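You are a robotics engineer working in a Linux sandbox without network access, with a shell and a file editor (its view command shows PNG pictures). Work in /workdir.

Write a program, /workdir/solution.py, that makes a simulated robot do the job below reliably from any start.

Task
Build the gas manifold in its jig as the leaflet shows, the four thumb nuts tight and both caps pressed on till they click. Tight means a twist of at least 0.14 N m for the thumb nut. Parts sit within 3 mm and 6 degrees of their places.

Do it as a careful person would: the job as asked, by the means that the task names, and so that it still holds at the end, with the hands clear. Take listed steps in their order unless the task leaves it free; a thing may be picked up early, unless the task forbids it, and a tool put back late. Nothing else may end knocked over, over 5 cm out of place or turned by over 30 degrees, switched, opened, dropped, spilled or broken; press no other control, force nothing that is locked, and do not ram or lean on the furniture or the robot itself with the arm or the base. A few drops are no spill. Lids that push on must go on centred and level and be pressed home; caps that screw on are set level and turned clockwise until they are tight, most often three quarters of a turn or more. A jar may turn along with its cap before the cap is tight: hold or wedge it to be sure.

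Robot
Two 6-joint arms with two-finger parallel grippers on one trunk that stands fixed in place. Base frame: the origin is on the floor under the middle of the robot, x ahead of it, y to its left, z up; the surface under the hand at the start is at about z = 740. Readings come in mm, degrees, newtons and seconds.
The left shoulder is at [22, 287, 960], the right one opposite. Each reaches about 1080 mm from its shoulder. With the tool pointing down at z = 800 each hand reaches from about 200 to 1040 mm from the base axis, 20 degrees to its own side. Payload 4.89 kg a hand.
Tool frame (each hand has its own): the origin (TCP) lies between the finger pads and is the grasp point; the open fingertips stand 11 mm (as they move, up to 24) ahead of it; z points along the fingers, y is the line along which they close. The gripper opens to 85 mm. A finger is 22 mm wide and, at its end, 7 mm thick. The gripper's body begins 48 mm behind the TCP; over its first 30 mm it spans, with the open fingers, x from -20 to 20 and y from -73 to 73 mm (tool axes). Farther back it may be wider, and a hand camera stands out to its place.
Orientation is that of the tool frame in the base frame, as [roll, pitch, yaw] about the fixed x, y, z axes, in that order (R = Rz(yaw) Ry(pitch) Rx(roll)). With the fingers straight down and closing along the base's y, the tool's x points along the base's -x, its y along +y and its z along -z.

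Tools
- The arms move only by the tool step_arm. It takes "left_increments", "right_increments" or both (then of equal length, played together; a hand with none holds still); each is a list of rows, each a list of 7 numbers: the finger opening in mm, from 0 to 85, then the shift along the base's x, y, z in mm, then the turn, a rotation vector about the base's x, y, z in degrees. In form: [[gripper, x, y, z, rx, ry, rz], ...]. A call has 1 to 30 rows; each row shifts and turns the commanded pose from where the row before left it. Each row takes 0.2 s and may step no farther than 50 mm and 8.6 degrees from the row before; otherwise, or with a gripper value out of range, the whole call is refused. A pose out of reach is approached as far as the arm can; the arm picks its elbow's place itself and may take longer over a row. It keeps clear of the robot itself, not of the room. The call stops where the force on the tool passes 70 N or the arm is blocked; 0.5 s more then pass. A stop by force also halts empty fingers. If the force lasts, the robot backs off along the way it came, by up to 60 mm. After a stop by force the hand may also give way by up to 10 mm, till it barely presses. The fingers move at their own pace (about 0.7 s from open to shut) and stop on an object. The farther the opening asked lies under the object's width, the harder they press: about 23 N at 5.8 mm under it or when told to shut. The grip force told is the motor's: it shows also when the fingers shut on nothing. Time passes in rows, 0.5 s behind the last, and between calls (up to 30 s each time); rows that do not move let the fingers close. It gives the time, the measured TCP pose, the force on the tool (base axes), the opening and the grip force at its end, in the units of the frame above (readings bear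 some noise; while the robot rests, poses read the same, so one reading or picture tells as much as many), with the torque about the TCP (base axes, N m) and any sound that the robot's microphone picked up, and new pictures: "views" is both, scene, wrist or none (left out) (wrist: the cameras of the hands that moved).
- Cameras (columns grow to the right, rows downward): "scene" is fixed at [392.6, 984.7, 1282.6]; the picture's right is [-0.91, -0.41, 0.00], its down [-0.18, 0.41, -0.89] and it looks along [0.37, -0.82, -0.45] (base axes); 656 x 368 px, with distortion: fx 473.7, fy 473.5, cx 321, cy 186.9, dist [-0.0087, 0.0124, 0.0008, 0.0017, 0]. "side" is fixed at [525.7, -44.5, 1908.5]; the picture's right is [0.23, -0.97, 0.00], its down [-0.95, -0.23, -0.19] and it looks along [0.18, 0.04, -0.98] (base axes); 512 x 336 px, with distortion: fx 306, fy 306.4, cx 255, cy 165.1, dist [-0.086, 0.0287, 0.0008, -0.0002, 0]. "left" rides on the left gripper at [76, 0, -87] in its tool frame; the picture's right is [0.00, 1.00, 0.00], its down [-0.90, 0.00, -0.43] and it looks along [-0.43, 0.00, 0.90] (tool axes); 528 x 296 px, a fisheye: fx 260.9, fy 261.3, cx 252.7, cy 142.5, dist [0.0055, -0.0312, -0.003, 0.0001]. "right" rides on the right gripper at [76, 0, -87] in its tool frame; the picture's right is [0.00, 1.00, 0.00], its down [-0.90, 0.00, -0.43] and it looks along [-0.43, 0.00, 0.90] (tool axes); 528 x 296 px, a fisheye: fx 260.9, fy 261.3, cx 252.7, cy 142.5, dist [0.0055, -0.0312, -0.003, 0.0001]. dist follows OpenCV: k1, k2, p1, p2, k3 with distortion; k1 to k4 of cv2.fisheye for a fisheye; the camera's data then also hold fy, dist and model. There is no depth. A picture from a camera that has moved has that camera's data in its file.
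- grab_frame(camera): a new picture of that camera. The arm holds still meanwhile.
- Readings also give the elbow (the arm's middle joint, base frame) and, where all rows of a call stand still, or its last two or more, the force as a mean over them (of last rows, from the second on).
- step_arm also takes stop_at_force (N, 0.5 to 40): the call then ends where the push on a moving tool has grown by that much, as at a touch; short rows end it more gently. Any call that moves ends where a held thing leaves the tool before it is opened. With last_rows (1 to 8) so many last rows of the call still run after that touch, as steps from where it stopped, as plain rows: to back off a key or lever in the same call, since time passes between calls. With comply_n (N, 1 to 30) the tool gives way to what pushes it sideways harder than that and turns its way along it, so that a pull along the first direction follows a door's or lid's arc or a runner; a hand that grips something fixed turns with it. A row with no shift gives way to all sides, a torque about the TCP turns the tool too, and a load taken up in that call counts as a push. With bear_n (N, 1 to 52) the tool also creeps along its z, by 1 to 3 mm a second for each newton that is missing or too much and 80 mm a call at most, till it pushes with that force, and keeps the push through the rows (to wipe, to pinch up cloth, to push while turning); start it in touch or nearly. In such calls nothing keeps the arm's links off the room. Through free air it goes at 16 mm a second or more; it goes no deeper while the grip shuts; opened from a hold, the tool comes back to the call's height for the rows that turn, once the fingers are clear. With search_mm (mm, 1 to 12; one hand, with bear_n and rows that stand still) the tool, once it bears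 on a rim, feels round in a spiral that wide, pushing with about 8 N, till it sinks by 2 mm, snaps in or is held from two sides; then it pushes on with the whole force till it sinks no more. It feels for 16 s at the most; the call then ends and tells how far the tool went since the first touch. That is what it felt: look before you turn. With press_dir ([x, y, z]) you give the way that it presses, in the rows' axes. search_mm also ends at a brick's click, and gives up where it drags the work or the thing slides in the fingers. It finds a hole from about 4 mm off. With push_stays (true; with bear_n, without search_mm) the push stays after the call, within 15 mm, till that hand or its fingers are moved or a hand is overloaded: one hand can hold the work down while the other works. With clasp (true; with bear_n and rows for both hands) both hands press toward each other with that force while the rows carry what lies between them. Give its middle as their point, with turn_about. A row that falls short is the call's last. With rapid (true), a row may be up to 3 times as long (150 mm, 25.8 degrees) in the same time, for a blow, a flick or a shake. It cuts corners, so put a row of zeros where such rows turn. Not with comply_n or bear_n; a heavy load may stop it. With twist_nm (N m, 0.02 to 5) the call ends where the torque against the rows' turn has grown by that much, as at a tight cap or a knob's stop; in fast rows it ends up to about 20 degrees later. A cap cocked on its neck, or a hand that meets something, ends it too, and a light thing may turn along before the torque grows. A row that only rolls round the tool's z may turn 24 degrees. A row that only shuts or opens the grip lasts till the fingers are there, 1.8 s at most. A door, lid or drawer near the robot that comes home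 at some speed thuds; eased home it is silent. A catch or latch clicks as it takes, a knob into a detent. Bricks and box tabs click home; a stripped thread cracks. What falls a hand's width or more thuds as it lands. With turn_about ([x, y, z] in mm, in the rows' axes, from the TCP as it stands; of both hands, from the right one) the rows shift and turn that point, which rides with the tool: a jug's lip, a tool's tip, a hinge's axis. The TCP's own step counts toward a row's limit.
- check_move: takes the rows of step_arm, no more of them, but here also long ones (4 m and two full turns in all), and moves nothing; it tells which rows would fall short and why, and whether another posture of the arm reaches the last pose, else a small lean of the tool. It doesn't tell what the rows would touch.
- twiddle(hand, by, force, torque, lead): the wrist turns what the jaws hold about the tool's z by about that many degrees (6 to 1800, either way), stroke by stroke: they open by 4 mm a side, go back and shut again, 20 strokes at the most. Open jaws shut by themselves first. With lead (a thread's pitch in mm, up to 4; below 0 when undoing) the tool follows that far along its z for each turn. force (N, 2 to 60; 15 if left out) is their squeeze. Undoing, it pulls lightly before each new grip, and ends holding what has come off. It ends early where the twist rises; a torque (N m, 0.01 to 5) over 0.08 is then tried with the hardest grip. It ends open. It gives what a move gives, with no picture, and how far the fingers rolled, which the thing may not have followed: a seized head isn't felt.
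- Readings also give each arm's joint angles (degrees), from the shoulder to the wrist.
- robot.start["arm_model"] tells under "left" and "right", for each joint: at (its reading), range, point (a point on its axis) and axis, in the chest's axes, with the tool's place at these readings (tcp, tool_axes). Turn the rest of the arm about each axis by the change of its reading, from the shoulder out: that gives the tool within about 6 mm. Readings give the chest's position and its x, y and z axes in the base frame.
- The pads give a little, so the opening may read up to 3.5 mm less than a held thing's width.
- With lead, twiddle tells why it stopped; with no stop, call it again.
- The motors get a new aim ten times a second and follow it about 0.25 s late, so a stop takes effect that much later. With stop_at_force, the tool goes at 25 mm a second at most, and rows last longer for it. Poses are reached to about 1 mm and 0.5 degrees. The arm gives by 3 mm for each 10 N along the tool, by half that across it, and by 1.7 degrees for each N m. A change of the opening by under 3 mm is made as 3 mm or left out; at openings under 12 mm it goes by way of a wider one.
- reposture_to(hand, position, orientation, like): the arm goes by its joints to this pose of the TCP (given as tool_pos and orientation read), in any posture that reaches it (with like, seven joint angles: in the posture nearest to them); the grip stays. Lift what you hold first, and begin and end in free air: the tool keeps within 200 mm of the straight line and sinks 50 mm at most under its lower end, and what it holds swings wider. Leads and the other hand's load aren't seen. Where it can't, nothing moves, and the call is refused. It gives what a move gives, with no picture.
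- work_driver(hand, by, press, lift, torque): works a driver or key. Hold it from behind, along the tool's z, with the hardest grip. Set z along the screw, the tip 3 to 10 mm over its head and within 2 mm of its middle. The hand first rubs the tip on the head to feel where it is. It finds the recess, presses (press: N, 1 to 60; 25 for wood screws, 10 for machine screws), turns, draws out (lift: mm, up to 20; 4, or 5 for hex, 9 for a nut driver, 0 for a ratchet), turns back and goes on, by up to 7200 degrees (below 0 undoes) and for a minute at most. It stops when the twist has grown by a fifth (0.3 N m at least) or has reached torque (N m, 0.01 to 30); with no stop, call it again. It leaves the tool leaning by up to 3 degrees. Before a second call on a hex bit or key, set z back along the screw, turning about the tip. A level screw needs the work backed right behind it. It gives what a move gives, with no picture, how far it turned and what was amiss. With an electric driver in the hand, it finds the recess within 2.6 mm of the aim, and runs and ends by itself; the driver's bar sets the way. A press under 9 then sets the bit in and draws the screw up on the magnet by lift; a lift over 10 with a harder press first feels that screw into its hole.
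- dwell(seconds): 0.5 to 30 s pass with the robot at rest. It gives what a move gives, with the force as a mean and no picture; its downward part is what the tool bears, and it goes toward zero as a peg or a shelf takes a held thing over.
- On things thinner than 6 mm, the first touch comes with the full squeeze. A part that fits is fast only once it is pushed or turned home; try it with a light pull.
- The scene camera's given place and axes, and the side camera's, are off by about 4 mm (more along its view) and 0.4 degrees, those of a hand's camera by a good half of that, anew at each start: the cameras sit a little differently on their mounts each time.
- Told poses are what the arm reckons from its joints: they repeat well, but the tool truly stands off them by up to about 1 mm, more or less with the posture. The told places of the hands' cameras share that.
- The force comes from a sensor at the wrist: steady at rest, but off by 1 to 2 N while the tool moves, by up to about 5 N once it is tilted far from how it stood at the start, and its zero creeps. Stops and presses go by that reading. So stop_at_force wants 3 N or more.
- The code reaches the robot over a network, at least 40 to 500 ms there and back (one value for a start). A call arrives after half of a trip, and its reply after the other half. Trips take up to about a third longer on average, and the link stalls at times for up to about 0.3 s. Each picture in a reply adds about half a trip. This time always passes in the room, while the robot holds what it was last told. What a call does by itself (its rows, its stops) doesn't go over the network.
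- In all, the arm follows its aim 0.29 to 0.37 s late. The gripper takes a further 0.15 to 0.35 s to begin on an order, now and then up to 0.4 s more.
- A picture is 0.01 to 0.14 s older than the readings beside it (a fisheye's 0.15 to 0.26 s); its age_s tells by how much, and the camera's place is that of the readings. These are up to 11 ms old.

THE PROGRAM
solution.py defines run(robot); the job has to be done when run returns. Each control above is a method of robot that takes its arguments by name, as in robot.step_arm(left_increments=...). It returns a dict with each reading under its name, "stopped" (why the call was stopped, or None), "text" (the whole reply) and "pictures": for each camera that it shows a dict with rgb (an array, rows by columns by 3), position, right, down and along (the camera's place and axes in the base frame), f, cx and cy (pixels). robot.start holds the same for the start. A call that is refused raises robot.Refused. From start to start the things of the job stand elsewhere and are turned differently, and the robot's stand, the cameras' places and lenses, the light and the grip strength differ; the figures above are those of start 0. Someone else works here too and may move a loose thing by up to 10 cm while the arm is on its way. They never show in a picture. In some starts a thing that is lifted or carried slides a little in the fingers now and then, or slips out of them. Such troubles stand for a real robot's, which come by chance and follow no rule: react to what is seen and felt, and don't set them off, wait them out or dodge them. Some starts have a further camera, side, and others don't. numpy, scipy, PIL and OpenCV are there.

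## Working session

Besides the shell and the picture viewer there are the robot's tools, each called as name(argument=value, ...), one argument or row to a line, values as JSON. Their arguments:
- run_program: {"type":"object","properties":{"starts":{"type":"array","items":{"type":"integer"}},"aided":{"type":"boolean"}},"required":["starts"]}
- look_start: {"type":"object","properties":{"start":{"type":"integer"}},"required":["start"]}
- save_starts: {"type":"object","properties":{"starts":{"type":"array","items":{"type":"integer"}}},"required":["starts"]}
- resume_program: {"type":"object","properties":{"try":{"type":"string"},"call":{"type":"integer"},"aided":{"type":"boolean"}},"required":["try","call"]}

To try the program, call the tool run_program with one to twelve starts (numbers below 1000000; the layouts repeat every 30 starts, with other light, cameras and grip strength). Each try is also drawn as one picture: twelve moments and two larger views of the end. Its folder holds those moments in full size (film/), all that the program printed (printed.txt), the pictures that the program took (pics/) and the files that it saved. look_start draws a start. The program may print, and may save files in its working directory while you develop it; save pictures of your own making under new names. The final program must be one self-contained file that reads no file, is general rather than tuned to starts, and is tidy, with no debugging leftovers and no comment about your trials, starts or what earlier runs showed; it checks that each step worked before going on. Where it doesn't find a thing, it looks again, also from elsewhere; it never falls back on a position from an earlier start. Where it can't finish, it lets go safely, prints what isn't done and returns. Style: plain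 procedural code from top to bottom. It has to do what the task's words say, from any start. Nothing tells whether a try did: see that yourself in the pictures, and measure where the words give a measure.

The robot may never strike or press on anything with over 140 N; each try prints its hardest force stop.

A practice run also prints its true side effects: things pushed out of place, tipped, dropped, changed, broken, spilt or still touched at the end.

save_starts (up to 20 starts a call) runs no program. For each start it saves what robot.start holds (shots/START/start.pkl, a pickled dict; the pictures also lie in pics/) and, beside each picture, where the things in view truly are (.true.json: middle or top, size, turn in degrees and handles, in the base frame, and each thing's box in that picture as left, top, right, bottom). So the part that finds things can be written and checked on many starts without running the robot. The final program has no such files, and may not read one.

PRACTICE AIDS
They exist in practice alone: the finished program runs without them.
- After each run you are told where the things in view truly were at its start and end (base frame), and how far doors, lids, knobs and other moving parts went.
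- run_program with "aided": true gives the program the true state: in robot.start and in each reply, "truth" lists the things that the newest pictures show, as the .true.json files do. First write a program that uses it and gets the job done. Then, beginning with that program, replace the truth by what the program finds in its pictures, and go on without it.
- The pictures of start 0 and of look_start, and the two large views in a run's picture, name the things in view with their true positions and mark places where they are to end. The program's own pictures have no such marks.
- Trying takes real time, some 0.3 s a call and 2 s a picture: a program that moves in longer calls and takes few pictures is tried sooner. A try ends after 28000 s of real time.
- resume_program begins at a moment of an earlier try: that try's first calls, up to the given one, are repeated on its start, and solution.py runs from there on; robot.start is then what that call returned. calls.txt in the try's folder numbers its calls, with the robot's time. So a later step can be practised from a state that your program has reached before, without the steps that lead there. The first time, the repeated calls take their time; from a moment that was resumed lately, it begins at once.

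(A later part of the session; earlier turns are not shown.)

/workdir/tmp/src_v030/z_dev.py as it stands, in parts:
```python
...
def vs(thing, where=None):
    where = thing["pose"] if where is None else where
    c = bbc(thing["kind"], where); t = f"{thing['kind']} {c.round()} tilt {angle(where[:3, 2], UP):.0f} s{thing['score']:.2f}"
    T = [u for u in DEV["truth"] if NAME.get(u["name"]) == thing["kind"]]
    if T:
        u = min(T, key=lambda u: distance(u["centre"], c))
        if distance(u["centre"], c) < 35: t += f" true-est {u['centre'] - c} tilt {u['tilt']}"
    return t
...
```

```bash
cd /workdir && awk -F'[][ ]' '$2>=835' runs/030_start75/log.txt | grep -v "found \(nut\|saddle\|pipe\|test\|inlet\)" | sed 's/ shown.*//; s/ cam [-0-9.]*//g; s/true-est/te/' | cut -c1-175 | head -210
```

```text
[840 c473 p89]   descend left 0.1 lateral [ 0.2 -0.4]
[842 c474 p89]   grasp opening 14.4
[846 c476 p89] DROP seal [   3.4 -202.6   53.7]
[848 c477 p89] ## the seal slipped out of the fingers
[850 c478 p89] search seal 0 [ 808.  -190.2  791.7]
[862 c484 p92]   found seal [ 831. -237.  750.] tilt 0 s0.84 te [-0.8 -0.8  3.9] tilt 45
[872 c488 p93]   seated True valve [797. 125. 772.] tilt 0 s0.86 te [ 0.7 -0.   0. ] tilt 0
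[885 c497 p94]   descend left -0.9 lateral [ 0.8 -0.1]
[891 c502 p95]   seated True valve [797.  50. 772.] tilt 0 s0.87 te [-0.2 -0.   0. ] tilt 0
[902 c510 p96]   descend left -1.0 lateral [ 0.7 -0.4]
[908 c515 p97]   seated True valve [797. -25. 772.] tilt 0 s0.88 te [ 0.9 -0.   0. ] tilt 0
[916 c520 p98]   descend left -0.9 lateral [-0.   0.2]
[929 c526 p99]   seated True valve [ 797. -100.  772.] tilt 0 s0.86 te [ 1. -1.  0.] tilt 0
[941 c535 p100]   descend left -1.6 lateral [-0.9 -0.1]
[953 c541 p101]   seated True seal [805. 125. 780.] tilt 0 s0.87 te [ 1.2 -0.   0. ] tilt 180
[966 c550 p102]   descend left -1.1 lateral [0.5 0.7]
[971 c554 p103]   seated True seal [805.  50. 780.] tilt 0 s0.89 te [0.3 1.  0. ] tilt 0
[979 c559 p104]   descend left -0.8 lateral [-0.   0.3]
[984 c563 p105]   seated True seal [805. -25. 780.] tilt 0 s0.87 te [0.3 1.  0. ] tilt 0
[996 c572 p106]   descend left -1.0 lateral [0. 0.]
[998 c573 p106] plan direct 5.1 seal [ 831. -237.  750.] tilt 0 s0.84 te [-0.8 -0.8  3.9] tilt 45 | r [ 827. -241.  773.] tilt 0 yaw 45 -> r [ 799. -100.  803.] tilt 0 yaw -0
[1010 c579 p108]   found seal [ 835. -232.  742.] tilt 0 s0.78 te [-4.6 -5.8 12. ] tilt 45
[1010 c579 p108] plan: none for seal ['seal [ 835. -232.  742.] tilt 0 s0.78 te [-4.6 -5.8 12. ] tilt 45']
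[1010 c579 p108] search seal 0 [ 830.8 -237.2  748.1]
[1023 c585 p111] plan: none for seal ['seal [ 835. -232.  742.] tilt 0 s0.78 te [-4.6 -5.8 12. ] tilt 45']
[1023 c585 p111] search seal 1 None
[1066 c611 p123]   found seal [ 831. -237.  750.] tilt 0 s0.85 te [-0.8 -0.9  3.9] tilt 45
[1066 c611 p123] things 19 True
[1066 c611 p123] plan direct 5.1 seal [ 831. -237.  750.] tilt 0 s0.85 te [-0.8 -0.9  3.9] tilt 45 | r [ 827. -241.  773.] tilt 0 yaw 45 -> r [ 799. -100.  803.] tilt 0 yaw -0
[1079 c615 p125]   found seal [ 831. -236.  750.] tilt 0 s0.87 te [-1.3 -2.2  3.9] tilt 45
[1079 c615 p125] plan direct 4.1 seal [ 831. -236.  750.] tilt 0 s0.87 te [-1.3 -2.2  3.9] tilt 45 | r [ 827. -240.  773.] tilt 0 yaw 45 -> r [ 799. -100.  803.] tilt 0 yaw -0
[1091 c622 p125]   descend left 0.2 lateral [-0.4  0.1]
[1094 c624 p125] ## the fingers didn't get hold of the seal
[1107 c630 p126]   seated True valve [797. 125. 772.] tilt 0 s0.86 te [ 0.7 -0.   0. ] tilt 0
[1119 c639 p127]   descend left -0.8 lateral [-0.6  0.5]
[1125 c644 p128]   seated True valve [797.  50. 772.] tilt 0 s0.87 te [-0.2 -0.   0. ] tilt 0
[1133 c649 p129]   descend left -1.1 lateral [ 0.3 -0.2]
[1139 c654 p130]   seated True valve [797. -25. 772.] tilt 0 s0.88 te [ 0.9 -0.   0. ] tilt 0
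[1152 c663 p131]   descend left -1.1 lateral [-0.3  0.4]
[1165 c669 p132]   seated True valve [ 797. -100.  772.] tilt 0 s0.86 te [ 1. -1.  0.] tilt 0
[1176 c676 p133]   descend left -1.5 lateral [-0.5 -0.3]
[1188 c682 p134]   seated True seal [805. 125. 780.] tilt 0 s0.87 te [ 1.2 -0.   0. ] tilt 180
[1196 c687 p135]   descend left -1.0 lateral [ 0.1 -0. ]
[1201 c691 p136]   seated True seal [805.  50. 780.] tilt 0 s0.89 te [0.3 1.  0. ] tilt 0
[1209 c696 p137]   descend left -0.8 lateral [ 0.5 -0.1]
[1214 c700 p138]   seated True seal [805. -25. 780.] tilt 0 s0.87 te [0.3 1.  0. ] tilt 0
[1227 c709 p139]   descend left -1.4 lateral [-0.5 -0.6]
[1228 c710 p139] plan direct 5.1 seal [ 831. -236.  750.] tilt 0 s0.87 te [-8.3 -8.2  3.9] tilt 90 | r [ 828. -241.  773.] tilt 0 yaw 60 -> r [ 799. -100.  803.] tilt 0 yaw -0
[1240 c716 p141]   found seal [ 823. -243.  755.] tilt 90 s0.84 te [-0.2 -1.4 -0.9] tilt 90
[1240 c716 p141] plan relay 18.0 seal [ 823. -243.  755.] tilt 90 s0.84 te [-0.2 -1.4 -0.9] tilt 90 | r [ 820. -246.  775.] tilt 12 yaw 45 -> r [ 714. -116.  767.] tilt 12 yaw
[1256 c721 p141]   descend left -0.4 lateral [-0.4 -0. ]
[1257 c722 p141]   grasp opening 4.0
[1270 c728 p141]   descend left -0.7 lateral [-0.1  0.1]
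[1273 c730 p141] plan relay 14.7 seal [ 716. -120.  747.] tilt 90 s0.84 | r [ 720. -118.  769.] tilt 30 yaw 30 -> r [ 748. -240.  766.] tilt 15 yaw -0
[1283 c735 p143]   found seal [ 716. -118.  747.] tilt 90 s0.81 te [-1.1 -1.1 -0.9] tilt 90
[1283 c735 p143] plan relay 14.1 seal [ 716. -118.  747.] tilt 90 s0.81 te [-1.1 -1.1 -0.9] tilt 90 | l [ 704. -125.  763.] tilt 58 yaw -149 -> l [ 687. -120.  766.] tilt 2 ya
[1299 c741 p145]   found seal [ 716. -119.  747.] tilt 90 s0.85 te [-0.9 -0.1 -0.9] tilt 90
[1299 c741 p145] plan relay 14.7 seal [ 716. -119.  747.] tilt 90 s0.85 te [-0.9 -0.1 -0.9] tilt 90 | r [ 720. -116.  769.] tilt 30 yaw 34 -> r [ 682. -120.  766.] tilt 15 yaw
[1317 c747 p147]   found seal [ 716. -118.  747.] tilt 90 s0.84 te [-1.1 -1.2 -0.9] tilt 90
[1317 c747 p147] plan relay 14.1 seal [ 716. -118.  747.] tilt 90 s0.84 te [-1.1 -1.2 -0.9] tilt 90 | l [ 704. -125.  763.] tilt 58 yaw -149 -> l [ 687. -120.  766.] tilt 2 ya
[1332 c753 p149]   found seal [ 716. -119.  747.] tilt 90 s0.86 te [-0.8 -0.4 -0.9] tilt 90
[1332 c753 p149] plan relay 14.7 seal [ 716. -119.  747.] tilt 90 s0.86 te [-0.8 -0.4 -0.9] tilt 90 | r [ 720. -116.  769.] tilt 30 yaw 34 -> r [ 682. -120.  766.] tilt 15 yaw
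[1350 c759 p151]   found seal [ 716. -118.  747.] tilt 90 s0.81 te [-1.  -1.  -0.9] tilt 90
[1350 c759 p151] plan relay 14.1 seal [ 716. -118.  747.] tilt 90 s0.81 te [-1.  -1.  -0.9] tilt 90 | l [ 704. -126.  763.] tilt 58 yaw -149 -> l [ 687. -120.  766.] tilt 2 ya
[1378 c771 p151]   descend left -0.1 lateral [ 0.3 -0.8]
[1379 c772 p151]   grasp opening 12.8
[1398 c782 p151]   descend left -0.8 lateral [-0.4  0.1]
[1401 c784 p151] plan direct 4.1 seal [ 694. -120.  742.] tilt 0 s0.81 te [21.  1.  4.] tilt 90 | r [ 694. -120.  765.] tilt 0 yaw 15 -> r [ 805. -100.  803.] tilt 0 yaw 15
[1414 c790 p153]   found seal [ 693. -119.  742.] tilt 0 s0.90 te [-0.6 -1.2  0. ] tilt 180
[1414 c790 p153] plan direct 3.1 seal [ 693. -119.  742.] tilt 0 s0.90 te [-0.6 -1.2  0. ] tilt 180 | r [ 693. -119.  765.] tilt 0 yaw 15 -> r [ 805. -100.  803.] tilt 0 yaw 1
[1428 c798 p153]   descend left 0.6 lateral [-0.   0.9]
[1435 c800 p153] ## the fingers didn't get hold of the seal
[1448 c806 p154]   seated True valve [797. 125. 772.] tilt 0 s0.86
[1459 c814 p155]   descend left -1.1 lateral [-0.4 -0.5]
[1466 c819 p156]   seated True valve [797.  50. 772.] tilt 0 s0.87
[1477 c827 p157]   descend left -0.9 lateral [-0.4 -0. ]
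[1483 c832 p158]   seated True valve [797. -25. 772.] tilt 0 s0.88
[1496 c841 p159]   descend left -1.2 lateral [-0.3 -0.6]
[1509 c847 p160]   seated True valve [ 797. -100.  772.] tilt 0 s0.86
[1521 c855 p161]   descend left -1.6 lateral [ 0.2 -0.2]
[1533 c861 p162]   seated True seal [805. 125. 780.] tilt 0 s0.87
[1541 c866 p163]   descend left -1.1 lateral [ 0.3 -0.4]
[1545 c870 p164]   seated True seal [805.  50. 780.] tilt 0 s0.89
[1558 c879 p165]   descend left -0.9 lateral [0.1 0.4]
[1563 c883 p166]   seated True seal [805. -25. 780.] tilt 0 s0.87
[1572 c889 p167]   descend left -0.9 lateral [ 0.1 -0.6]
[1573 c890 p167] plan direct 4.1 seal [ 693. -119.  742.] tilt 0 s0.90 | r [ 693. -119.  765.] tilt 0 yaw -0 -> r [ 805. -100.  803.] tilt 0 yaw 15
[1585 c896 p169]   found seal [ 692. -118.  742.] tilt 0 s0.90
[1585 c896 p169] plan direct 3.1 seal [ 692. -118.  742.] tilt 0 s0.90 | r [ 692. -118.  765.] tilt 0 yaw -0 -> r [ 805. -100.  803.] tilt 0 yaw 15
[1596 c901 p169]   descend left 0.6 lateral [ 0.4 -0.3]
[1603 c903 p169] ## the fingers didn't get hold of the seal
[1616 c909 p170]   seated True valve [797. 125. 772.] tilt 0 s0.86
[1628 c918 p171]   descend left -0.6 lateral [0.1 0.4]
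[1635 c923 p172]   seated True valve [797.  50. 772.] tilt 0 s0.87
[1642 c928 p173]   descend left -1.0 lateral [ 0.3 -0.4]
[1649 c933 p174]   seated True valve [797. -25. 772.] tilt 0 s0.88
[1656 c938 p175]   descend left -0.9 lateral [ 0.1 -0.4]
[1669 c944 p176]   seated True valve [ 797. -100.  772.] tilt 0 s0.86
[1677 c949 p177]   descend left -1.5 lateral [ 0.1 -0.2]
[1689 c955 p178]   seated True seal [805. 125. 780.] tilt 0 s0.87
[1697 c960 p179]   descend left -0.8 lateral [-0.3  0.2]
[1702 c964 p180]   seated True seal [805.  50. 780.] tilt 0 s0.89
[1710 c969 p181]   descend left -0.7 lateral [ 0.7 -0.1]
[1714 c973 p182]   seated True seal [805. -25. 780.] tilt 0 s0.87
[1722 c978 p183]   descend left -1.2 lateral [0.2 0. ]
[1723 c979 p183] plan direct 4.1 seal [ 692. -118.  742.] tilt 0 s0.90 | r [ 692. -118.  765.] tilt 0 yaw 30 -> r [ 805. -100.  803.] tilt 0 yaw 15
[1736 c985 p185]   found seal [ 694. -121.  742.] tilt 0 s0.90
[1736 c985 p185] plan direct 3.2 seal [ 694. -121.  742.] tilt 0 s0.90 | r [ 694. -121.  765.] tilt 0 yaw 30 -> r [ 805. -100.  803.] tilt 0 yaw 15
[1747 c991 p185]   descend left 0.2 lateral [0.  0.2]
[1750 c993 p185] ## the fingers didn't get hold of the seal
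[1763 c999 p186]   seated True valve [797. 125. 772.] tilt 0 s0.86 te [ 0.7 -0.   0. ] tilt 0
[1776 c1008 p187]   descend left -0.9 lateral [-0.2 -0. ]
[1782 c1013 p188]   seated True valve [797.  50. 772.] tilt 0 s0.87 te [ 0.8 -0.   0. ] tilt 0
[1791 c1019 p189]   descend left -0.9 lateral [-0.2  0.3]
[1797 c1024 p190]   seated True valve [797. -25. 772.] tilt 0 s0.88 te [ 0.9 -0.   0. ] tilt 0
[1809 c1032 p191]   descend left -0.9 lateral [-0.1 -0.3]
[1822 c1038 p192]   seated True valve [ 797. -100.  772.] tilt 0 s0.86 te [ 1. -1.  0.] tilt 0
[1832 c1045 p193]   descend left -1.6 lateral [0.3 0.1]
[1844 c1051 p194]   seated True seal [805. 125. 780.] tilt 0 s0.87 te [ 1.2 -0.   0. ] tilt 180
[1854 c1058 p195]   descend left -1.2 lateral [0.1 0.4]
[1859 c1062 p196]   seated True seal [805.  50. 780.] tilt 0 s0.89 te [ 0.3 -0.   0. ] tilt 0
[1866 c1067 p197]   descend left -1.2 lateral [ 0.5 -0.1]
[1871 c1071 p198]   seated True seal [805. -25. 780.] tilt 0 s0.87 te [0.3 1.  0. ] tilt 0
[1884 c1080 p199]   descend left -1.3 lateral [-0.7  0.5]
[1886 c1081 p199] plan sweep 2.4 seal [ 694. -121.  742.] tilt 0 s0.90 te [ 5.9 -4.6  0.1] tilt 180 | r [ 694. -171.  759.] tilt 0 yaw -0 65 [ 0. 18.  0.]
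[1910 c1087 p201]   found seal [ 701. -126.  742.] tilt 0 s0.90 te [-0.6 -0.5  0. ] tilt 180
[1910 c1087 p201] plan sweep 2.5 seal [ 701. -126.  742.] tilt 0 s0.90 te [-0.6 -0.5  0. ] tilt 180 | l [ 641. -125.  752.] tilt 0 yaw -90 85 [18. -0.  0.]
[1935 c1093 p203]   found seal [ 700. -126.  742.] tilt 0 s0.88 te [0.1 0.4 0. ] tilt 180
[1935 c1093 p203] plan sweep 1.6 seal [ 700. -126.  742.] tilt 0 s0.88 te [0.1 0.4 0. ] tilt 180 | l [ 641. -126.  752.] tilt 0 yaw -90 85 [18. -0.  0.]
[1959 c1100 p203]   descend left -1.3 lateral [ 0.1 -0.4]
[1964 c1103 p203] search seal 0 [ 702.5 -126.7  740. ]
[1983 c1111 p206]   found seal [ 701. -126.  742.] tilt 0 s0.90 te [-0.4 -0.5  0. ] tilt 180
[1983 c1111 p206] plan direct 3.5 seal [ 701. -126.  742.] tilt 0 s0.90 te [-0.4 -0.5  0. ] tilt 180 | r [ 701. -126.  765.] tilt 0 yaw -90 -> r [ 805. -100.  803.] tilt 0 yaw
[1996 c1115 p206]   descend left -0.3 lateral [0.2 0.1]
[1997 c1116 p206]   grasp opening 14.4
[2005 c1120 p207]   hover jig [ 0.1  0.8 -0.3] seal [ 804. -100.  802.] tilt 0 s0.90 te [ 0.8 -0.2  2.3] tilt 172
[2015 c1127 p207]   descend left 5.5 lateral [ 0.  -0.1]
[2027 c1128 p207]     step_arm stopped in row 4 (right hand): it sank and bears again, or is held from two {'the right tool went since the first touch': [-3.8, -5.5, 5.5]}
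[2027 c1128 p207] ## the seal slipped out of the fingers
[2028 c1129 p207] search seal 0 [ 801.5 -104.5  782.1]
[2043 c1136 p210]   found seal [786. -50. 759.] tilt 90 s0.80 te [-0.1 -0.8  0.1] tilt 92
[2043 c1136 p210] plan relay 23.2 seal [786. -50. 759.] tilt 90 s0.80 te [-0.1 -0.8  0.1] tilt 92 | r [786. -59. 779.] tilt 24 yaw 90 -> r [709. -86. 767.] tilt 24 yaw 43
[2058 c1140 p212]   found seal [786. -49. 759.] tilt 90 s0.86 te [ 0.1 -1.8  0.1] tilt 92
[2058 c1140 p212] plan relay 22.6 seal [786. -49. 759.] tilt 90 s0.86 te [ 0.1 -1.8  0.1] tilt 92 | r [790. -63. 779.] tilt 24 yaw 105 -> r [708. -92. 767.] tilt 24 yaw 57
[2074 c1146 p212]   descend left -0.2 lateral [0.2 0.1]
[2076 c1147 p212]   grasp opening 4.0
[2087 c1153 p212]   descend left -0.3 lateral [-0.1  0.4]
[2101 c1160 p213]   seated True valve [797. 125. 772.] tilt 0 s0.86 te [ 0.7 -0.   0. ] tilt 0
[2110 c1166 p214]   descend left -1.3 lateral [-0.3  0.1]
[2116 c1171 p215]   seated True valve [797.  50. 772.] tilt 0 s0.87 te [ 0.8 -0.   0. ] tilt 0
[2128 c1180 p216]   descend left -1.0 lateral [-0.3 -0.1]
[2134 c1185 p217]   seated True valve [797. -25. 772.] tilt 0 s0.88 te [ 0.9 -0.   0. ] tilt 0
[2147 c1194 p218]   descend left -0.9 lateral [-0.6 -0.8]
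[2160 c1200 p219]   seated True valve [ 797. -100.  772.] tilt 0 s0.86 te [-0.  7. -3.] tilt 71
[2168 c1205 p220]   descend left -4.4 lateral [ 0.1 -0.2]
[2169 c1206 p220] ## the valve at -112 mm is out of place
[2180 c1211 p221]   seated True seal [805. 125. 780.] tilt 0 s0.87 te [ 1.2 -0.   0. ] tilt 180
[2193 c1220 p222]   descend left -0.9 lateral [-0.1 -0.5]
[2197 c1224 p223]   seated True seal [805.  50. 780.] tilt 0 s0.89 te [ 0.3 -0.   0. ] tilt 0
[2210 c1233 p224]   descend left -0.8 lateral [0.6 0.8]
[2215 c1237 p225]   seated True seal [805. -25. 780.] tilt 0 s0.87 te [0.3 1.  0. ] tilt 0
[2224 c1243 p226]   descend left -1.0 lateral [-0.3  0.3]
[2225 c1244 p226] search valve 0 [ 804.6 -100.   752. ]
[2245 c1252 p229] search valve 1 None
[2317 c1278 p241]   found seal [716. -81. 747.] tilt 90 s0.74 te [ 0.3 -0.1 -0.9] tilt 90
[2317 c1278 p241] things 18 False
[2317 c1278 p241] plan: none for valve []
[2317 c1278 p241] search valve 2 None
[2360 c1284 p244]   found valve [797. -93. 769.] tilt 76 s0.61 te [-0.2  0.1 -0.1] tilt 71
[2402 c1297 p250] plan relay 12.8 valve [797. -93. 769.] tilt 76 s0.61 te [-0.2  0.1 -0.1] tilt 71 | r [805. -70. 788.] tilt 10 yaw -90 -> r [ 762. -276.  793.] tilt 44 yaw -0
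[2413 c1302 p252] search valve 0 [ 804.5 -112.6  764.3]
[2452 c1308 p255] search valve 1 None
[2525 c1334 p267]   found seal [716. -81. 747.] tilt 90 s0.75 te [ 0.  -0.4 -0.9] tilt 90
[2525 c1334 p267]   found valve [798. -93. 768.] tilt 69 s0.57 te [-0.8 -0.1  1.1] tilt 71
[2525 c1334 p267] things 19 True
[2525 c1334 p267] plan relay 11.2 valve [798. -93. 768.] tilt 69 s0.57 te [-0.8 -0.1  1.1] tilt 71 | r [806. -73. 790.] tilt 3 yaw 90 -> r [694.  35. 793.] tilt 44 yaw 30
[2550 c1338 p269]   found valve [797. -92. 768.] tilt 70 s0.71 te [ 0.2 -0.7  1.4] tilt 71
[2550 c1338 p269] plan relay 10.3 valve [797. -92. 768.] tilt 70 s0.71 te [ 0.2 -0.7  1.4] tilt 71 | r [804. -71. 789.] tilt 4 yaw 90 -> r [694.  35. 793.] tilt 44 yaw 30
[2562 c1342 p269]   descend left 0.2 lateral [-0.4 -0.3]
[2564 c1343 p269]   grasp opening 43.6
[2576 c1349 p269]   descend left -0.6 lateral [ 0.3 -0.1]
[2590 c1356 p270]   seated True valve [797. 125. 772.] tilt 0 s0.86 te [ 0.7 -0.   0. ] tilt 0
[2603 c1365 p271]   descend left -0.8 lateral [-0.2  0.4]
[2609 c1370 p272]   seated True valve [797.  50. 772.] tilt 0 s0.87 te [ 0.8 -0.   0. ] tilt 0
[2617 c1375 p273]   descend left -0.7 lateral [ 0.4 -0.5]
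[2623 c1380 p274]   seated True valve [797. -25. 772.] tilt 0 s0.88 te [ 0.9 -0.   0. ] tilt 0
[2635 c1389 p275]   descend left -1.0 lateral [0.4 0.1]
[2642 c1394 p276]   seated True seal [805. 125. 780.] tilt 0 s0.87 te [ 1.2 -0.   0. ] tilt 180
[2653 c1402 p277]   descend left -0.4 lateral [-0.3 -0.2]
[2658 c1406 p278]   seated True seal [805.  50. 780.] tilt 0 s0.89 te [ 0.3 -0.   0. ] tilt 0
[2671 c1415 p279]   descend left -1.0 lateral [-0.1  0.3]
[2675 c1419 p280]   seated True seal [805. -25. 780.] tilt 0 s0.87 te [0.3 1.  0. ] tilt 0
[2688 c1428 p281]   descend left -1.0 lateral [-0.   0.3]
[2690 c1429 p281] plan direct 1.2 valve [692.  43. 760.] tilt 0 s0.71 te [-9.4 -5.8 -0. ] tilt 0 | r [696.  36. 775.] tilt 0 yaw -60 -> r [ 805. -100.  787.] tilt 0 yaw -0
[2702 c1435 p283]   found valve [684.  36. 759.] tilt 0 s0.87 te [-0.5  0.5  0.5] tilt 0
[2702 c1435 p283] plan direct 0.4 valve [684.  36. 759.] tilt 0 s0.87 te [-0.5  0.5  0.5] tilt 0 | r [687.  30. 774.] tilt 0 yaw -60 -> r [ 805. -100.  787.] tilt 0 yaw -0
[2714 c1440 p283]   descend left 0.7 lateral [-0.2 -0.1]
[2715 c1441 p283]   grasp opening 24.0
[2722 c1445 p284]   hover jig [ 0.4  0.6 -0.4] valve [ 798. -100.  787.] tilt 0 s0.87 te [-1.5 -0.1  0.9] tilt 0
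[2732 c1452 p284]   descend left -0.2 lateral [ 0.7 -0.3]
[2737 c1456 p285]   seated True valve [ 797. -100.  772.] tilt 0 s0.87 te [-0. -0.  0.] tilt 0
[2749 c1465 p286]   descend left -1.4 lateral [0.4 0.2]
[2750 c1466 p286] ## valve at -112 mm: done
[2750 c1466 p286] plan relay 14.8 seal [716. -81. 747.] tilt 90 s0.75 te [ 0.  -0.4 -0.9] tilt 90 | r [712. -78. 769.] tilt 30 yaw -33 -> r [ 706. -120.  766.] tilt 15 yaw 0
[2759 c1471 p288]   found seal [716. -81. 747.] tilt 90 s0.83 te [ 0.4 -0.3 -0.8] tilt 90
[2759 c1471 p288] plan relay 14.7 seal [716. -81. 747.] tilt 90 s0.83 te [ 0.4 -0.3 -0.8] tilt 90 | r [720. -84. 769.] tilt 30 yaw -37 -> r [ 682. -120.  766.] tilt 15 yaw -0
[2768 c1476 p290]   found seal [717. -81. 747.] tilt 90 s0.82 te [-0.6 -0.1 -0.9] tilt 90
[2768 c1476 p290] plan relay 14.9 seal [717. -81. 747.] tilt 90 s0.82 te [-0.6 -0.1 -0.9] tilt 90 | r [712. -78. 768.] tilt 15 yaw -33 -> r [ 705. -120.  765.] tilt 30 yaw 0
[2775 c1480 p292]   found seal [716. -81. 747.] tilt 90 s0.82 te [ 0.3 -0.3 -0.9] tilt 90
[2775 c1480 p292] plan relay 14.7 seal [716. -81. 747.] tilt 90 s0.82 te [ 0.3 -0.3 -0.9] tilt 90 | r [720. -84. 769.] tilt 30 yaw -37 -> r [ 682. -120.  766.] tilt 15 yaw -0
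```

```bash
cd /workdir && awk -F'[][ ]' '$2>=1440' runs/030_start88/log.txt | grep -v "found \(nut\|pipe\|test\|inlet\)" | sed 's/ shown.*//; s/ cam [-0-9.]*//g; s/true-est/te/' | cut -c1-175 | head -150
```

```text
[1449 c889 p156]   descend left 0.0 lateral [0.2 0.8]
[1451 c890 p156]   grasp opening 18.0
[1456 c892 p156] DROP saddle [ -2.7 103.1  88.1]
[1458 c893 p156] ## the saddle slipped out of the fingers
[1460 c894 p156] search saddle 0 [802.2 315.4 816.6]
[1472 c900 p159] search saddle 1 None
[1517 c925 p171]   found saddle [ 762. -309.  752.] tilt 0 s0.87 te [-0.3 -0.6  0.5] tilt 0
[1517 c925 p171]   found saddle [ 874. -265.  752.] tilt 0 s0.86 te [ 0.  -0.7  0.5] tilt 0
[1517 c925 p171]   found saddle [1039. -122.  751.] tilt 0 s0.84 te [ 0.3 -0.2  0.6] tilt 0
[1517 c925 p171] things 18 False
[1517 c925 p171] plan relay 5.1 saddle [ 762. -309.  752.] tilt 0 s0.87 te [-0.3 -0.6  0.5] tilt 0 | r [ 762. -309.  779.] tilt 0 yaw 64 -> r [694.  -0. 779.] tilt 0 yaw -0
[1540 c929 p173]   found saddle [ 763. -309.  752.] tilt 0 s0.86 te [-0.6 -1.5  0.5] tilt 0
[1540 c929 p173] plan relay 4.2 saddle [ 763. -309.  752.] tilt 0 s0.86 te [-0.6 -1.5  0.5] tilt 0 | r [ 763. -309.  779.] tilt 0 yaw 65 -> r [694.  -0. 779.] tilt 0 yaw -0
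[1554 c937 p173]   descend left -0.1 lateral [ 0.2 -0.7]
[1555 c938 p173]   grasp opening 18.0
[1570 c948 p173]   descend left 0.1 lateral [-0.  -0.5]
[1573 c950 p173] plan direct 2.0 saddle [694.  -0. 752.] tilt 0 s0.86 | l [694.  -0. 779.] tilt 0 yaw -0 -> l [805. 325. 817.] tilt 0 yaw -0
[1585 c956 p175]   found saddle [693.  -1. 752.] tilt 0 s0.89 te [-0.5 -0.4  0.4] tilt 0
[1585 c956 p175] plan direct 1.0 saddle [693.  -1. 752.] tilt 0 s0.89 te [-0.5 -0.4  0.4] tilt 0 | l [693.  -1. 779.] tilt 0 yaw -0 -> l [805. 325. 817.] tilt 0 yaw -0
[1596 c960 p175]   descend left -0.1 lateral [ 0.3 -0.2]
[1597 c961 p175]   grasp opening 18.0
[1602 c963 p175]     step_arm stopped in row 15 (left hand): the held thing left the tool; the commanded  {}
[1602 c963 p175] ## the saddle slipped out of the fingers
[1604 c964 p175] plan relay 5.2 saddle [ 874. -265.  752.] tilt 0 s0.86 te [ 0.  -0.7  0.5] tilt 0 | r [ 874. -265.  779.] tilt 0 yaw -70 -> r [694.  -0. 779.] tilt 0 yaw -0
[1612 c969 p177]   found saddle [ 875. -267.  752.] tilt 0 s0.89 te [-0.7  0.6  0.5] tilt 0
[1612 c969 p177] plan relay 4.2 saddle [ 875. -267.  752.] tilt 0 s0.89 te [-0.7  0.6  0.5] tilt 0 | r [ 875. -267.  779.] tilt 0 yaw -71 -> r [694.  -0. 779.] tilt 0 yaw -0
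[1626 c977 p177]   descend left 0.2 lateral [0.5 0.3]
[1627 c978 p177]   grasp opening 18.0
[1638 c984 p177]   descend left 0.0 lateral [ 0.1 -0.2]
[1641 c986 p177] plan direct 2.0 saddle [694.  -0. 752.] tilt 0 s0.89 | l [694.  -0. 779.] tilt 0 yaw -0 -> l [805. 325. 817.] tilt 0 yaw -0
[1653 c992 p179]   found saddle [694.  -0. 752.] tilt 0 s0.89 te [-1.3  0.   0.5] tilt 0
[1653 c992 p179] plan direct 1.0 saddle [694.  -0. 752.] tilt 0 s0.89 te [-1.3  0.   0.5] tilt 0 | l [694.  -0. 779.] tilt 0 yaw -1 -> l [805. 325. 817.] tilt 0 yaw -0
[1663 c996 p179]   descend left 1.4 lateral [0.2 0.2]
[1664 c997 p179]   grasp opening 18.0
[1670 c1001 p180]   hover jig [ 0.1 -0.3  0.3] saddle [805. 325. 818.] tilt 0 s0.89 te [-1.2 -0.1  0.3] tilt 0
[1681 c1008 p180]   descend left 5.0 lateral [0.2 0.3]
[1691 c1015 p181]   descend left 0.2 lateral [0.2 0.1]
[1692 c1016 p181] ## saddle at 112 mm: done
[1692 c1016 p181] search saddle 0 [694.   0. 740.]
[1707 c1023 p184] search saddle 1 None
[1744 c1048 p196]   found saddle [1039. -122.  752.] tilt 0 s0.85 te [ 0.1 -0.4  0.5] tilt 0
[1744 c1048 p196]   found saddle [787. 294. 761.] tilt 90 s0.56 te [ 0.1 -0.8 -0. ] tilt 90
[1744 c1048 p196]   found saddle [750. 307. 764.] tilt 180 s0.57 te [ 0.3 -0.1  0.4] tilt 180
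[1744 c1048 p196] things 19 True
[1744 c1048 p196] plan direct 7.2 saddle [1039. -122.  752.] tilt 0 s0.85 te [ 0.1 -0.4  0.5] tilt 0 | r [1030. -130.  779.] tilt 30 yaw 44 -> r [792. 250. 817.] tilt 30 yaw -
[1780 c1052 p198]   found saddle [1040. -121.  752.] tilt 0 s0.89 te [-1.4 -1.2  0.4] tilt 0
[1780 c1052 p198] plan direct 6.3 saddle [1040. -121.  752.] tilt 0 s0.89 te [-1.4 -1.2  0.4] tilt 0 | r [1031. -129.  779.] tilt 30 yaw 44 -> r [792. 250. 817.] tilt 30 yaw -
[1790 c1058 p198]   descend left -0.3 lateral [0.  0.1]
[1792 c1059 p198]   grasp opening 18.0
[1796 c1061 p198] DROP saddle [ 142.7 -189.1   51.7]
[1797 c1062 p198] ## the saddle slipped out of the fingers
[1799 c1063 p198] search saddle 0 [947.2  23.1 780.3]
[1816 c1070 p201]   found saddle [976. -35. 752.] tilt 0 s0.85 te [-0.5 -0.8  0.4] tilt 0
[1816 c1070 p201] plan direct 9.4 saddle [976. -35. 752.] tilt 0 s0.85 te [-0.5 -0.8  0.4] tilt 0 | l [967. -33. 771.] tilt 34 yaw -12 -> l [805. 260. 809.] tilt 34 yaw -90
[1825 c1074 p203]   found saddle [977. -36. 751.] tilt 0 s0.83 te [-1.3 -0.4  0.5] tilt 0
[1825 c1074 p203] plan direct 8.4 saddle [977. -36. 751.] tilt 0 s0.83 te [-1.3 -0.4  0.5] tilt 0 | l [968. -34. 771.] tilt 34 yaw -12 -> l [805. 260. 809.] tilt 34 yaw -90
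[1838 c1082 p203]   descend left 0.9 lateral [ 0.7 -0.4]
[1840 c1083 p203]   grasp opening 21.6
[1847 c1087 p204]   hover jig [ 0.3 -1.4  0.3] saddle [805. 249. 819.] tilt 0 s0.83 te [0.4 1.5 0.5] tilt 0
[1858 c1094 p204]   descend left 0.5 lateral [-0.2  0. ]
[1872 c1103 p205]   descend left 0.3 lateral [ 0.4 -0.2]
[1873 c1104 p205] ## saddle at 38 mm: done
[1873 c1104 p205] plan relay 38.4 saddle [750. 307. 764.] tilt 180 s0.57 te [ 0.3 -0.1  0.4] tilt 180 | l [733. 303. 775.] tilt 24 yaw 15 -> l [691. 250. 766.] tilt 66 yaw 84
[1886 c1109 p207]   found saddle [751. 307. 764.] tilt 180 s0.71 te [-0.8 -0.2  0.5] tilt 180
[1886 c1109 p207] plan relay 37.3 saddle [751. 307. 764.] tilt 180 s0.71 te [-0.8 -0.2  0.5] tilt 180 | l [734. 303. 775.] tilt 24 yaw 15 -> l [691. 250. 766.] tilt 66 yaw 85
[1901 c1114 p207]   descend left -0.1 lateral [-0.1 -0. ]
[1905 c1116 p207] ## the fingers didn't get hold of the saddle
[1907 c1117 p207] plan relay 39.3 saddle [751. 307. 764.] tilt 180 s0.71 te [-0.8 -0.2  0.5] tilt 180 | l [734. 303. 775.] tilt 24 yaw 15 -> l [691. 250. 766.] tilt 66 yaw 85
[1917 c1122 p209] search saddle 0 [750.8 307.2 775. ]
[1935 c1129 p212]   found saddle [761. 299. 765.] tilt 136 s0.84 te [-0.5 -0.5 -0.5] tilt 134
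[1935 c1129 p212] plan: none for saddle ['saddle [787. 294. 761.] tilt 90 s0.56 te [ 0.1 -1.8 -0. ] tilt 90', 'saddle [761. 299. 765.] tilt 136 s0.84 true-est [-0.5 -0.5 -0.5]
[1935 c1129 p212] search saddle 1 None
[1976 c1154 p224]   found saddle [762. 300. 764.] tilt 136 s0.64 te [-1.1 -1.4 -0.4] tilt 134
[1976 c1154 p224] things 18 False
[1976 c1154 p224] plan: none for saddle ['saddle [762. 300. 764.] tilt 136 s0.64 te [-1.1 -1.4 -0.4] tilt 134']
[1976 c1154 p224] search saddle 2 None
[2010 c1161 p227]   found saddle [762. 300. 764.] tilt 136 s0.63 te [-0.6 -0.8 -0.5] tilt 134
[2010 c1161 p227] plan: none for saddle ['saddle [762. 300. 764.] tilt 136 s0.63 te [-0.6 -0.8 -0.5] tilt 134']
[2010 c1161 p227] search saddle 3 None
[2064 c1186 p239]   found saddle [762. 300. 764.] tilt 136 s0.66 te [-1.2 -0.7 -0.4] tilt 134
[2064 c1186 p239] things 18 False
[2064 c1186 p239] plan: none for saddle ['saddle [762. 300. 764.] tilt 136 s0.66 te [-1.2 -0.7 -0.4] tilt 134']
[2064 c1186 p239] search saddle 4 None
[2099 c1193 p242]   found saddle [762. 300. 764.] tilt 136 s0.65 te [-0.7 -1.  -0.4] tilt 134
[2099 c1193 p242] plan relay 28.6 saddle [762. 300. 764.] tilt 136 s0.65 te [-0.7 -1.  -0.4] tilt 134 | l [762. 294. 783.] tilt 0 yaw 90 -> l [694. 205. 771.] tilt 0 yaw -92
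[2120 c1198 p242]   descend left 11.5 lateral [ 1.3 -0.4]
[2121 c1199 p242] ## the fingers didn't get hold of the saddle
[2122 c1200 p242] plan relay 29.4 saddle [762. 300. 764.] tilt 136 s0.65 te [-0.7 -1.  -0.4] tilt 134 | l [762. 294. 783.] tilt 0 yaw -90 -> l [699. 200. 771.] tilt 0 yaw -2
[2139 c1206 p244]   found saddle [761. 300. 764.] tilt 136 s0.65 te [-0.3 -0.9 -0.5] tilt 134
[2139 c1206 p244] plan relay 28.4 saddle [761. 300. 764.] tilt 136 s0.65 te [-0.3 -0.9 -0.5] tilt 134 | l [762. 294. 783.] tilt 0 yaw -90 -> l [699. 200. 771.] tilt 0 yaw -2
[2176 c1214 p244]   descend left 11.3 lateral [1.5 0. ]
[2177 c1215 p244] ## the fingers didn't get hold of the saddle
[2179 c1216 p244] plan relay 30.4 saddle [761. 300. 764.] tilt 136 s0.65 te [-0.3 -0.9 -0.5] tilt 134 | l [762. 294. 783.] tilt 0 yaw -90 -> l [699. 200. 771.] tilt 0 yaw -2
[2192 c1222 p246]   found saddle [761. 300. 764.] tilt 136 s0.66 te [-0.4 -0.8 -0.5] tilt 134
[2192 c1222 p246] plan relay 30.4 saddle [761. 300. 764.] tilt 136 s0.66 te [-0.4 -0.8 -0.5] tilt 134 | l [762. 294. 783.] tilt 0 yaw -90 -> l [699. 200. 771.] tilt 0 yaw -2
[2218 c1230 p246]   descend left 11.2 lateral [1.6 0. ]
[2219 c1231 p246] ## the fingers didn't get hold of the saddle
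[2221 c1232 p246] plan relay 31.3 saddle [761. 300. 764.] tilt 136 s0.66 te [-0.4 -0.8 -0.5] tilt 134 | l [762. 294. 783.] tilt 0 yaw 90 -> l [694. 205. 771.] tilt 0 yaw -92
[2238 c1238 p248]   found saddle [762. 300. 764.] tilt 136 s0.67 te [-0.9 -1.1 -0.4] tilt 134
[2238 c1238 p248] plan relay 30.4 saddle [762. 300. 764.] tilt 136 s0.67 te [-0.9 -1.1 -0.4] tilt 134 | l [762. 294. 783.] tilt 0 yaw 90 -> l [694. 205. 771.] tilt 0 yaw -91
[2255 c1242 p248]   descend left 11.3 lateral [0.5 0.2]
[2256 c1243 p248] ## the fingers didn't get hold of the saddle
[2257 c1244 p248] plan relay 32.4 saddle [762. 300. 764.] tilt 136 s0.67 te [-0.9 -1.1 -0.4] tilt 134 | l [762. 294. 783.] tilt 0 yaw 90 -> l [694. 205. 771.] tilt 0 yaw -91
[2270 c1250 p250]   found saddle [761. 300. 764.] tilt 136 s0.68 te [-0.5 -1.3 -0.5] tilt 134
[2270 c1250 p250] plan relay 32.4 saddle [761. 300. 764.] tilt 136 s0.68 te [-0.5 -1.3 -0.5] tilt 134 | l [762. 294. 783.] tilt 0 yaw 90 -> l [694. 205. 771.] tilt 0 yaw -92
[2291 c1258 p250]   descend left 11.4 lateral [-0.4  0.1]
[2292 c1259 p250] ## the fingers didn't get hold of the saddle
[2294 c1260 p250] plan relay 33.4 saddle [761. 300. 764.] tilt 136 s0.68 te [-0.5 -1.3 -0.5] tilt 134 | l [762. 294. 783.] tilt 0 yaw -90 -> l [699. 200. 771.] tilt 0 yaw -2
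[2311 c1266 p252]   found saddle [762. 299. 764.] tilt 136 s0.65 te [-0.7  0.1 -0.4] tilt 134
[2311 c1266 p252] plan relay 32.4 saddle [762. 299. 764.] tilt 136 s0.65 te [-0.7  0.1 -0.4] tilt 134 | l [762. 293. 783.] tilt 0 yaw -90 -> l [699. 200. 771.] tilt 0 yaw -2
[2344 c1274 p252]   descend left 11.3 lateral [-0.4 -0.1]
[2346 c1275 p252] ## the fingers didn't get hold of the saddle
[2347 c1276 p252] plan relay 34.4 saddle [762. 299. 764.] tilt 136 s0.65 te [-0.7  0.1 -0.4] tilt 134 | l [762. 293. 783.] tilt 0 yaw -90 -> l [699. 200. 771.] tilt 0 yaw -2
[2360 c1282 p254]   found saddle [761. 300. 764.] tilt 136 s0.66 te [-0.4 -0.1 -0.4] tilt 134
[2360 c1282 p254] plan relay 34.4 saddle [761. 300. 764.] tilt 136 s0.66 te [-0.4 -0.1 -0.4] tilt 134 | l [762. 294. 783.] tilt 0 yaw -90 -> l [699. 200. 771.] tilt 0 yaw -2
[2392 c1287 p254]   descend left 11.4 lateral [ 0.6 -0.1]
[2393 c1288 p254] ## the fingers didn't get hold of the saddle
[2395 c1289 p254] plan relay 35.4 saddle [761. 300. 764.] tilt 136 s0.66 te [-0.4 -0.1 -0.4] tilt 134 | l [762. 294. 783.] tilt 0 yaw 90 -> l [694. 205. 771.] tilt 0 yaw -92
[2412 c1295 p256]   found saddle [761. 300. 764.] tilt 136 s0.69 te [-0.3 -0.5 -0.5] tilt 134
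[2412 c1295 p256] plan: none for saddle ['saddle [761. 300. 764.] tilt 136 s0.69 te [-0.3 -0.5 -0.5] tilt 134']
[2412 c1295 p256] search saddle 5 [761.7 292.  772.7]
[2431 c1301 p259]   found saddle [784. 292. 761.] tilt 90 s0.61 te [-0.   0.2 -0.2] tilt 90
[2431 c1301 p259] plan: none for saddle ['saddle [761. 300. 764.] tilt 136 s0.69 te [-0.3 -0.5 -0.5] tilt 134', 'saddle [784. 292. 761.] tilt 90 s0.61 true-est [-0.   0.2 -0.2
[2431 c1301 p259] search saddle 6 None
[2455 c1307 p262]   found saddle [762. 300. 764.] tilt 136 s0.65 te [-0.5 -0.3 -0.5] tilt 134
[2455 c1307 p262]   found saddle [784. 292. 761.] tilt 90 s0.61 te [-0.3  0.1 -0.1] tilt 90
[2455 c1307 p262] plan: none for saddle ['saddle [762. 300. 764.] tilt 136 s0.65 te [-0.5 -0.3 -0.5] tilt 134', 'saddle [784. 292. 761.] tilt 90 s0.61 true-est [-0.3  0.1 -0.1
[2455 c1307 p262] search saddle 7 None
[2512 c1332 p274]   found saddle [762. 301. 764.] tilt 136 s0.63 te [-0.8 -1.4 -0.4] tilt 134
[2512 c1332 p274]   found saddle [784. 292. 761.] tilt 90 s0.59 te [-0.1  0.1 -0. ] tilt 90
[2512 c1332 p274] things 19 True
[2512 c1332 p274] plan: none for saddle ['saddle [762. 301. 764.] tilt 136 s0.63 te [-0.8 -1.4 -0.4] tilt 134', 'saddle [784. 292. 761.] tilt 90 s0.59 true-est [-0.1  0.1 -0. 
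[2512 c1332 p274] search saddle 8 None
[2555 c1339 p277]   found saddle [784. 292. 761.] tilt 90 s0.62 te [-0.3  0.2 -0.2] tilt 90
[2566 c1340 p277] ## Not done: saddle, saddle, nut, nut, nut, nut, test point cap, inlet cap
```

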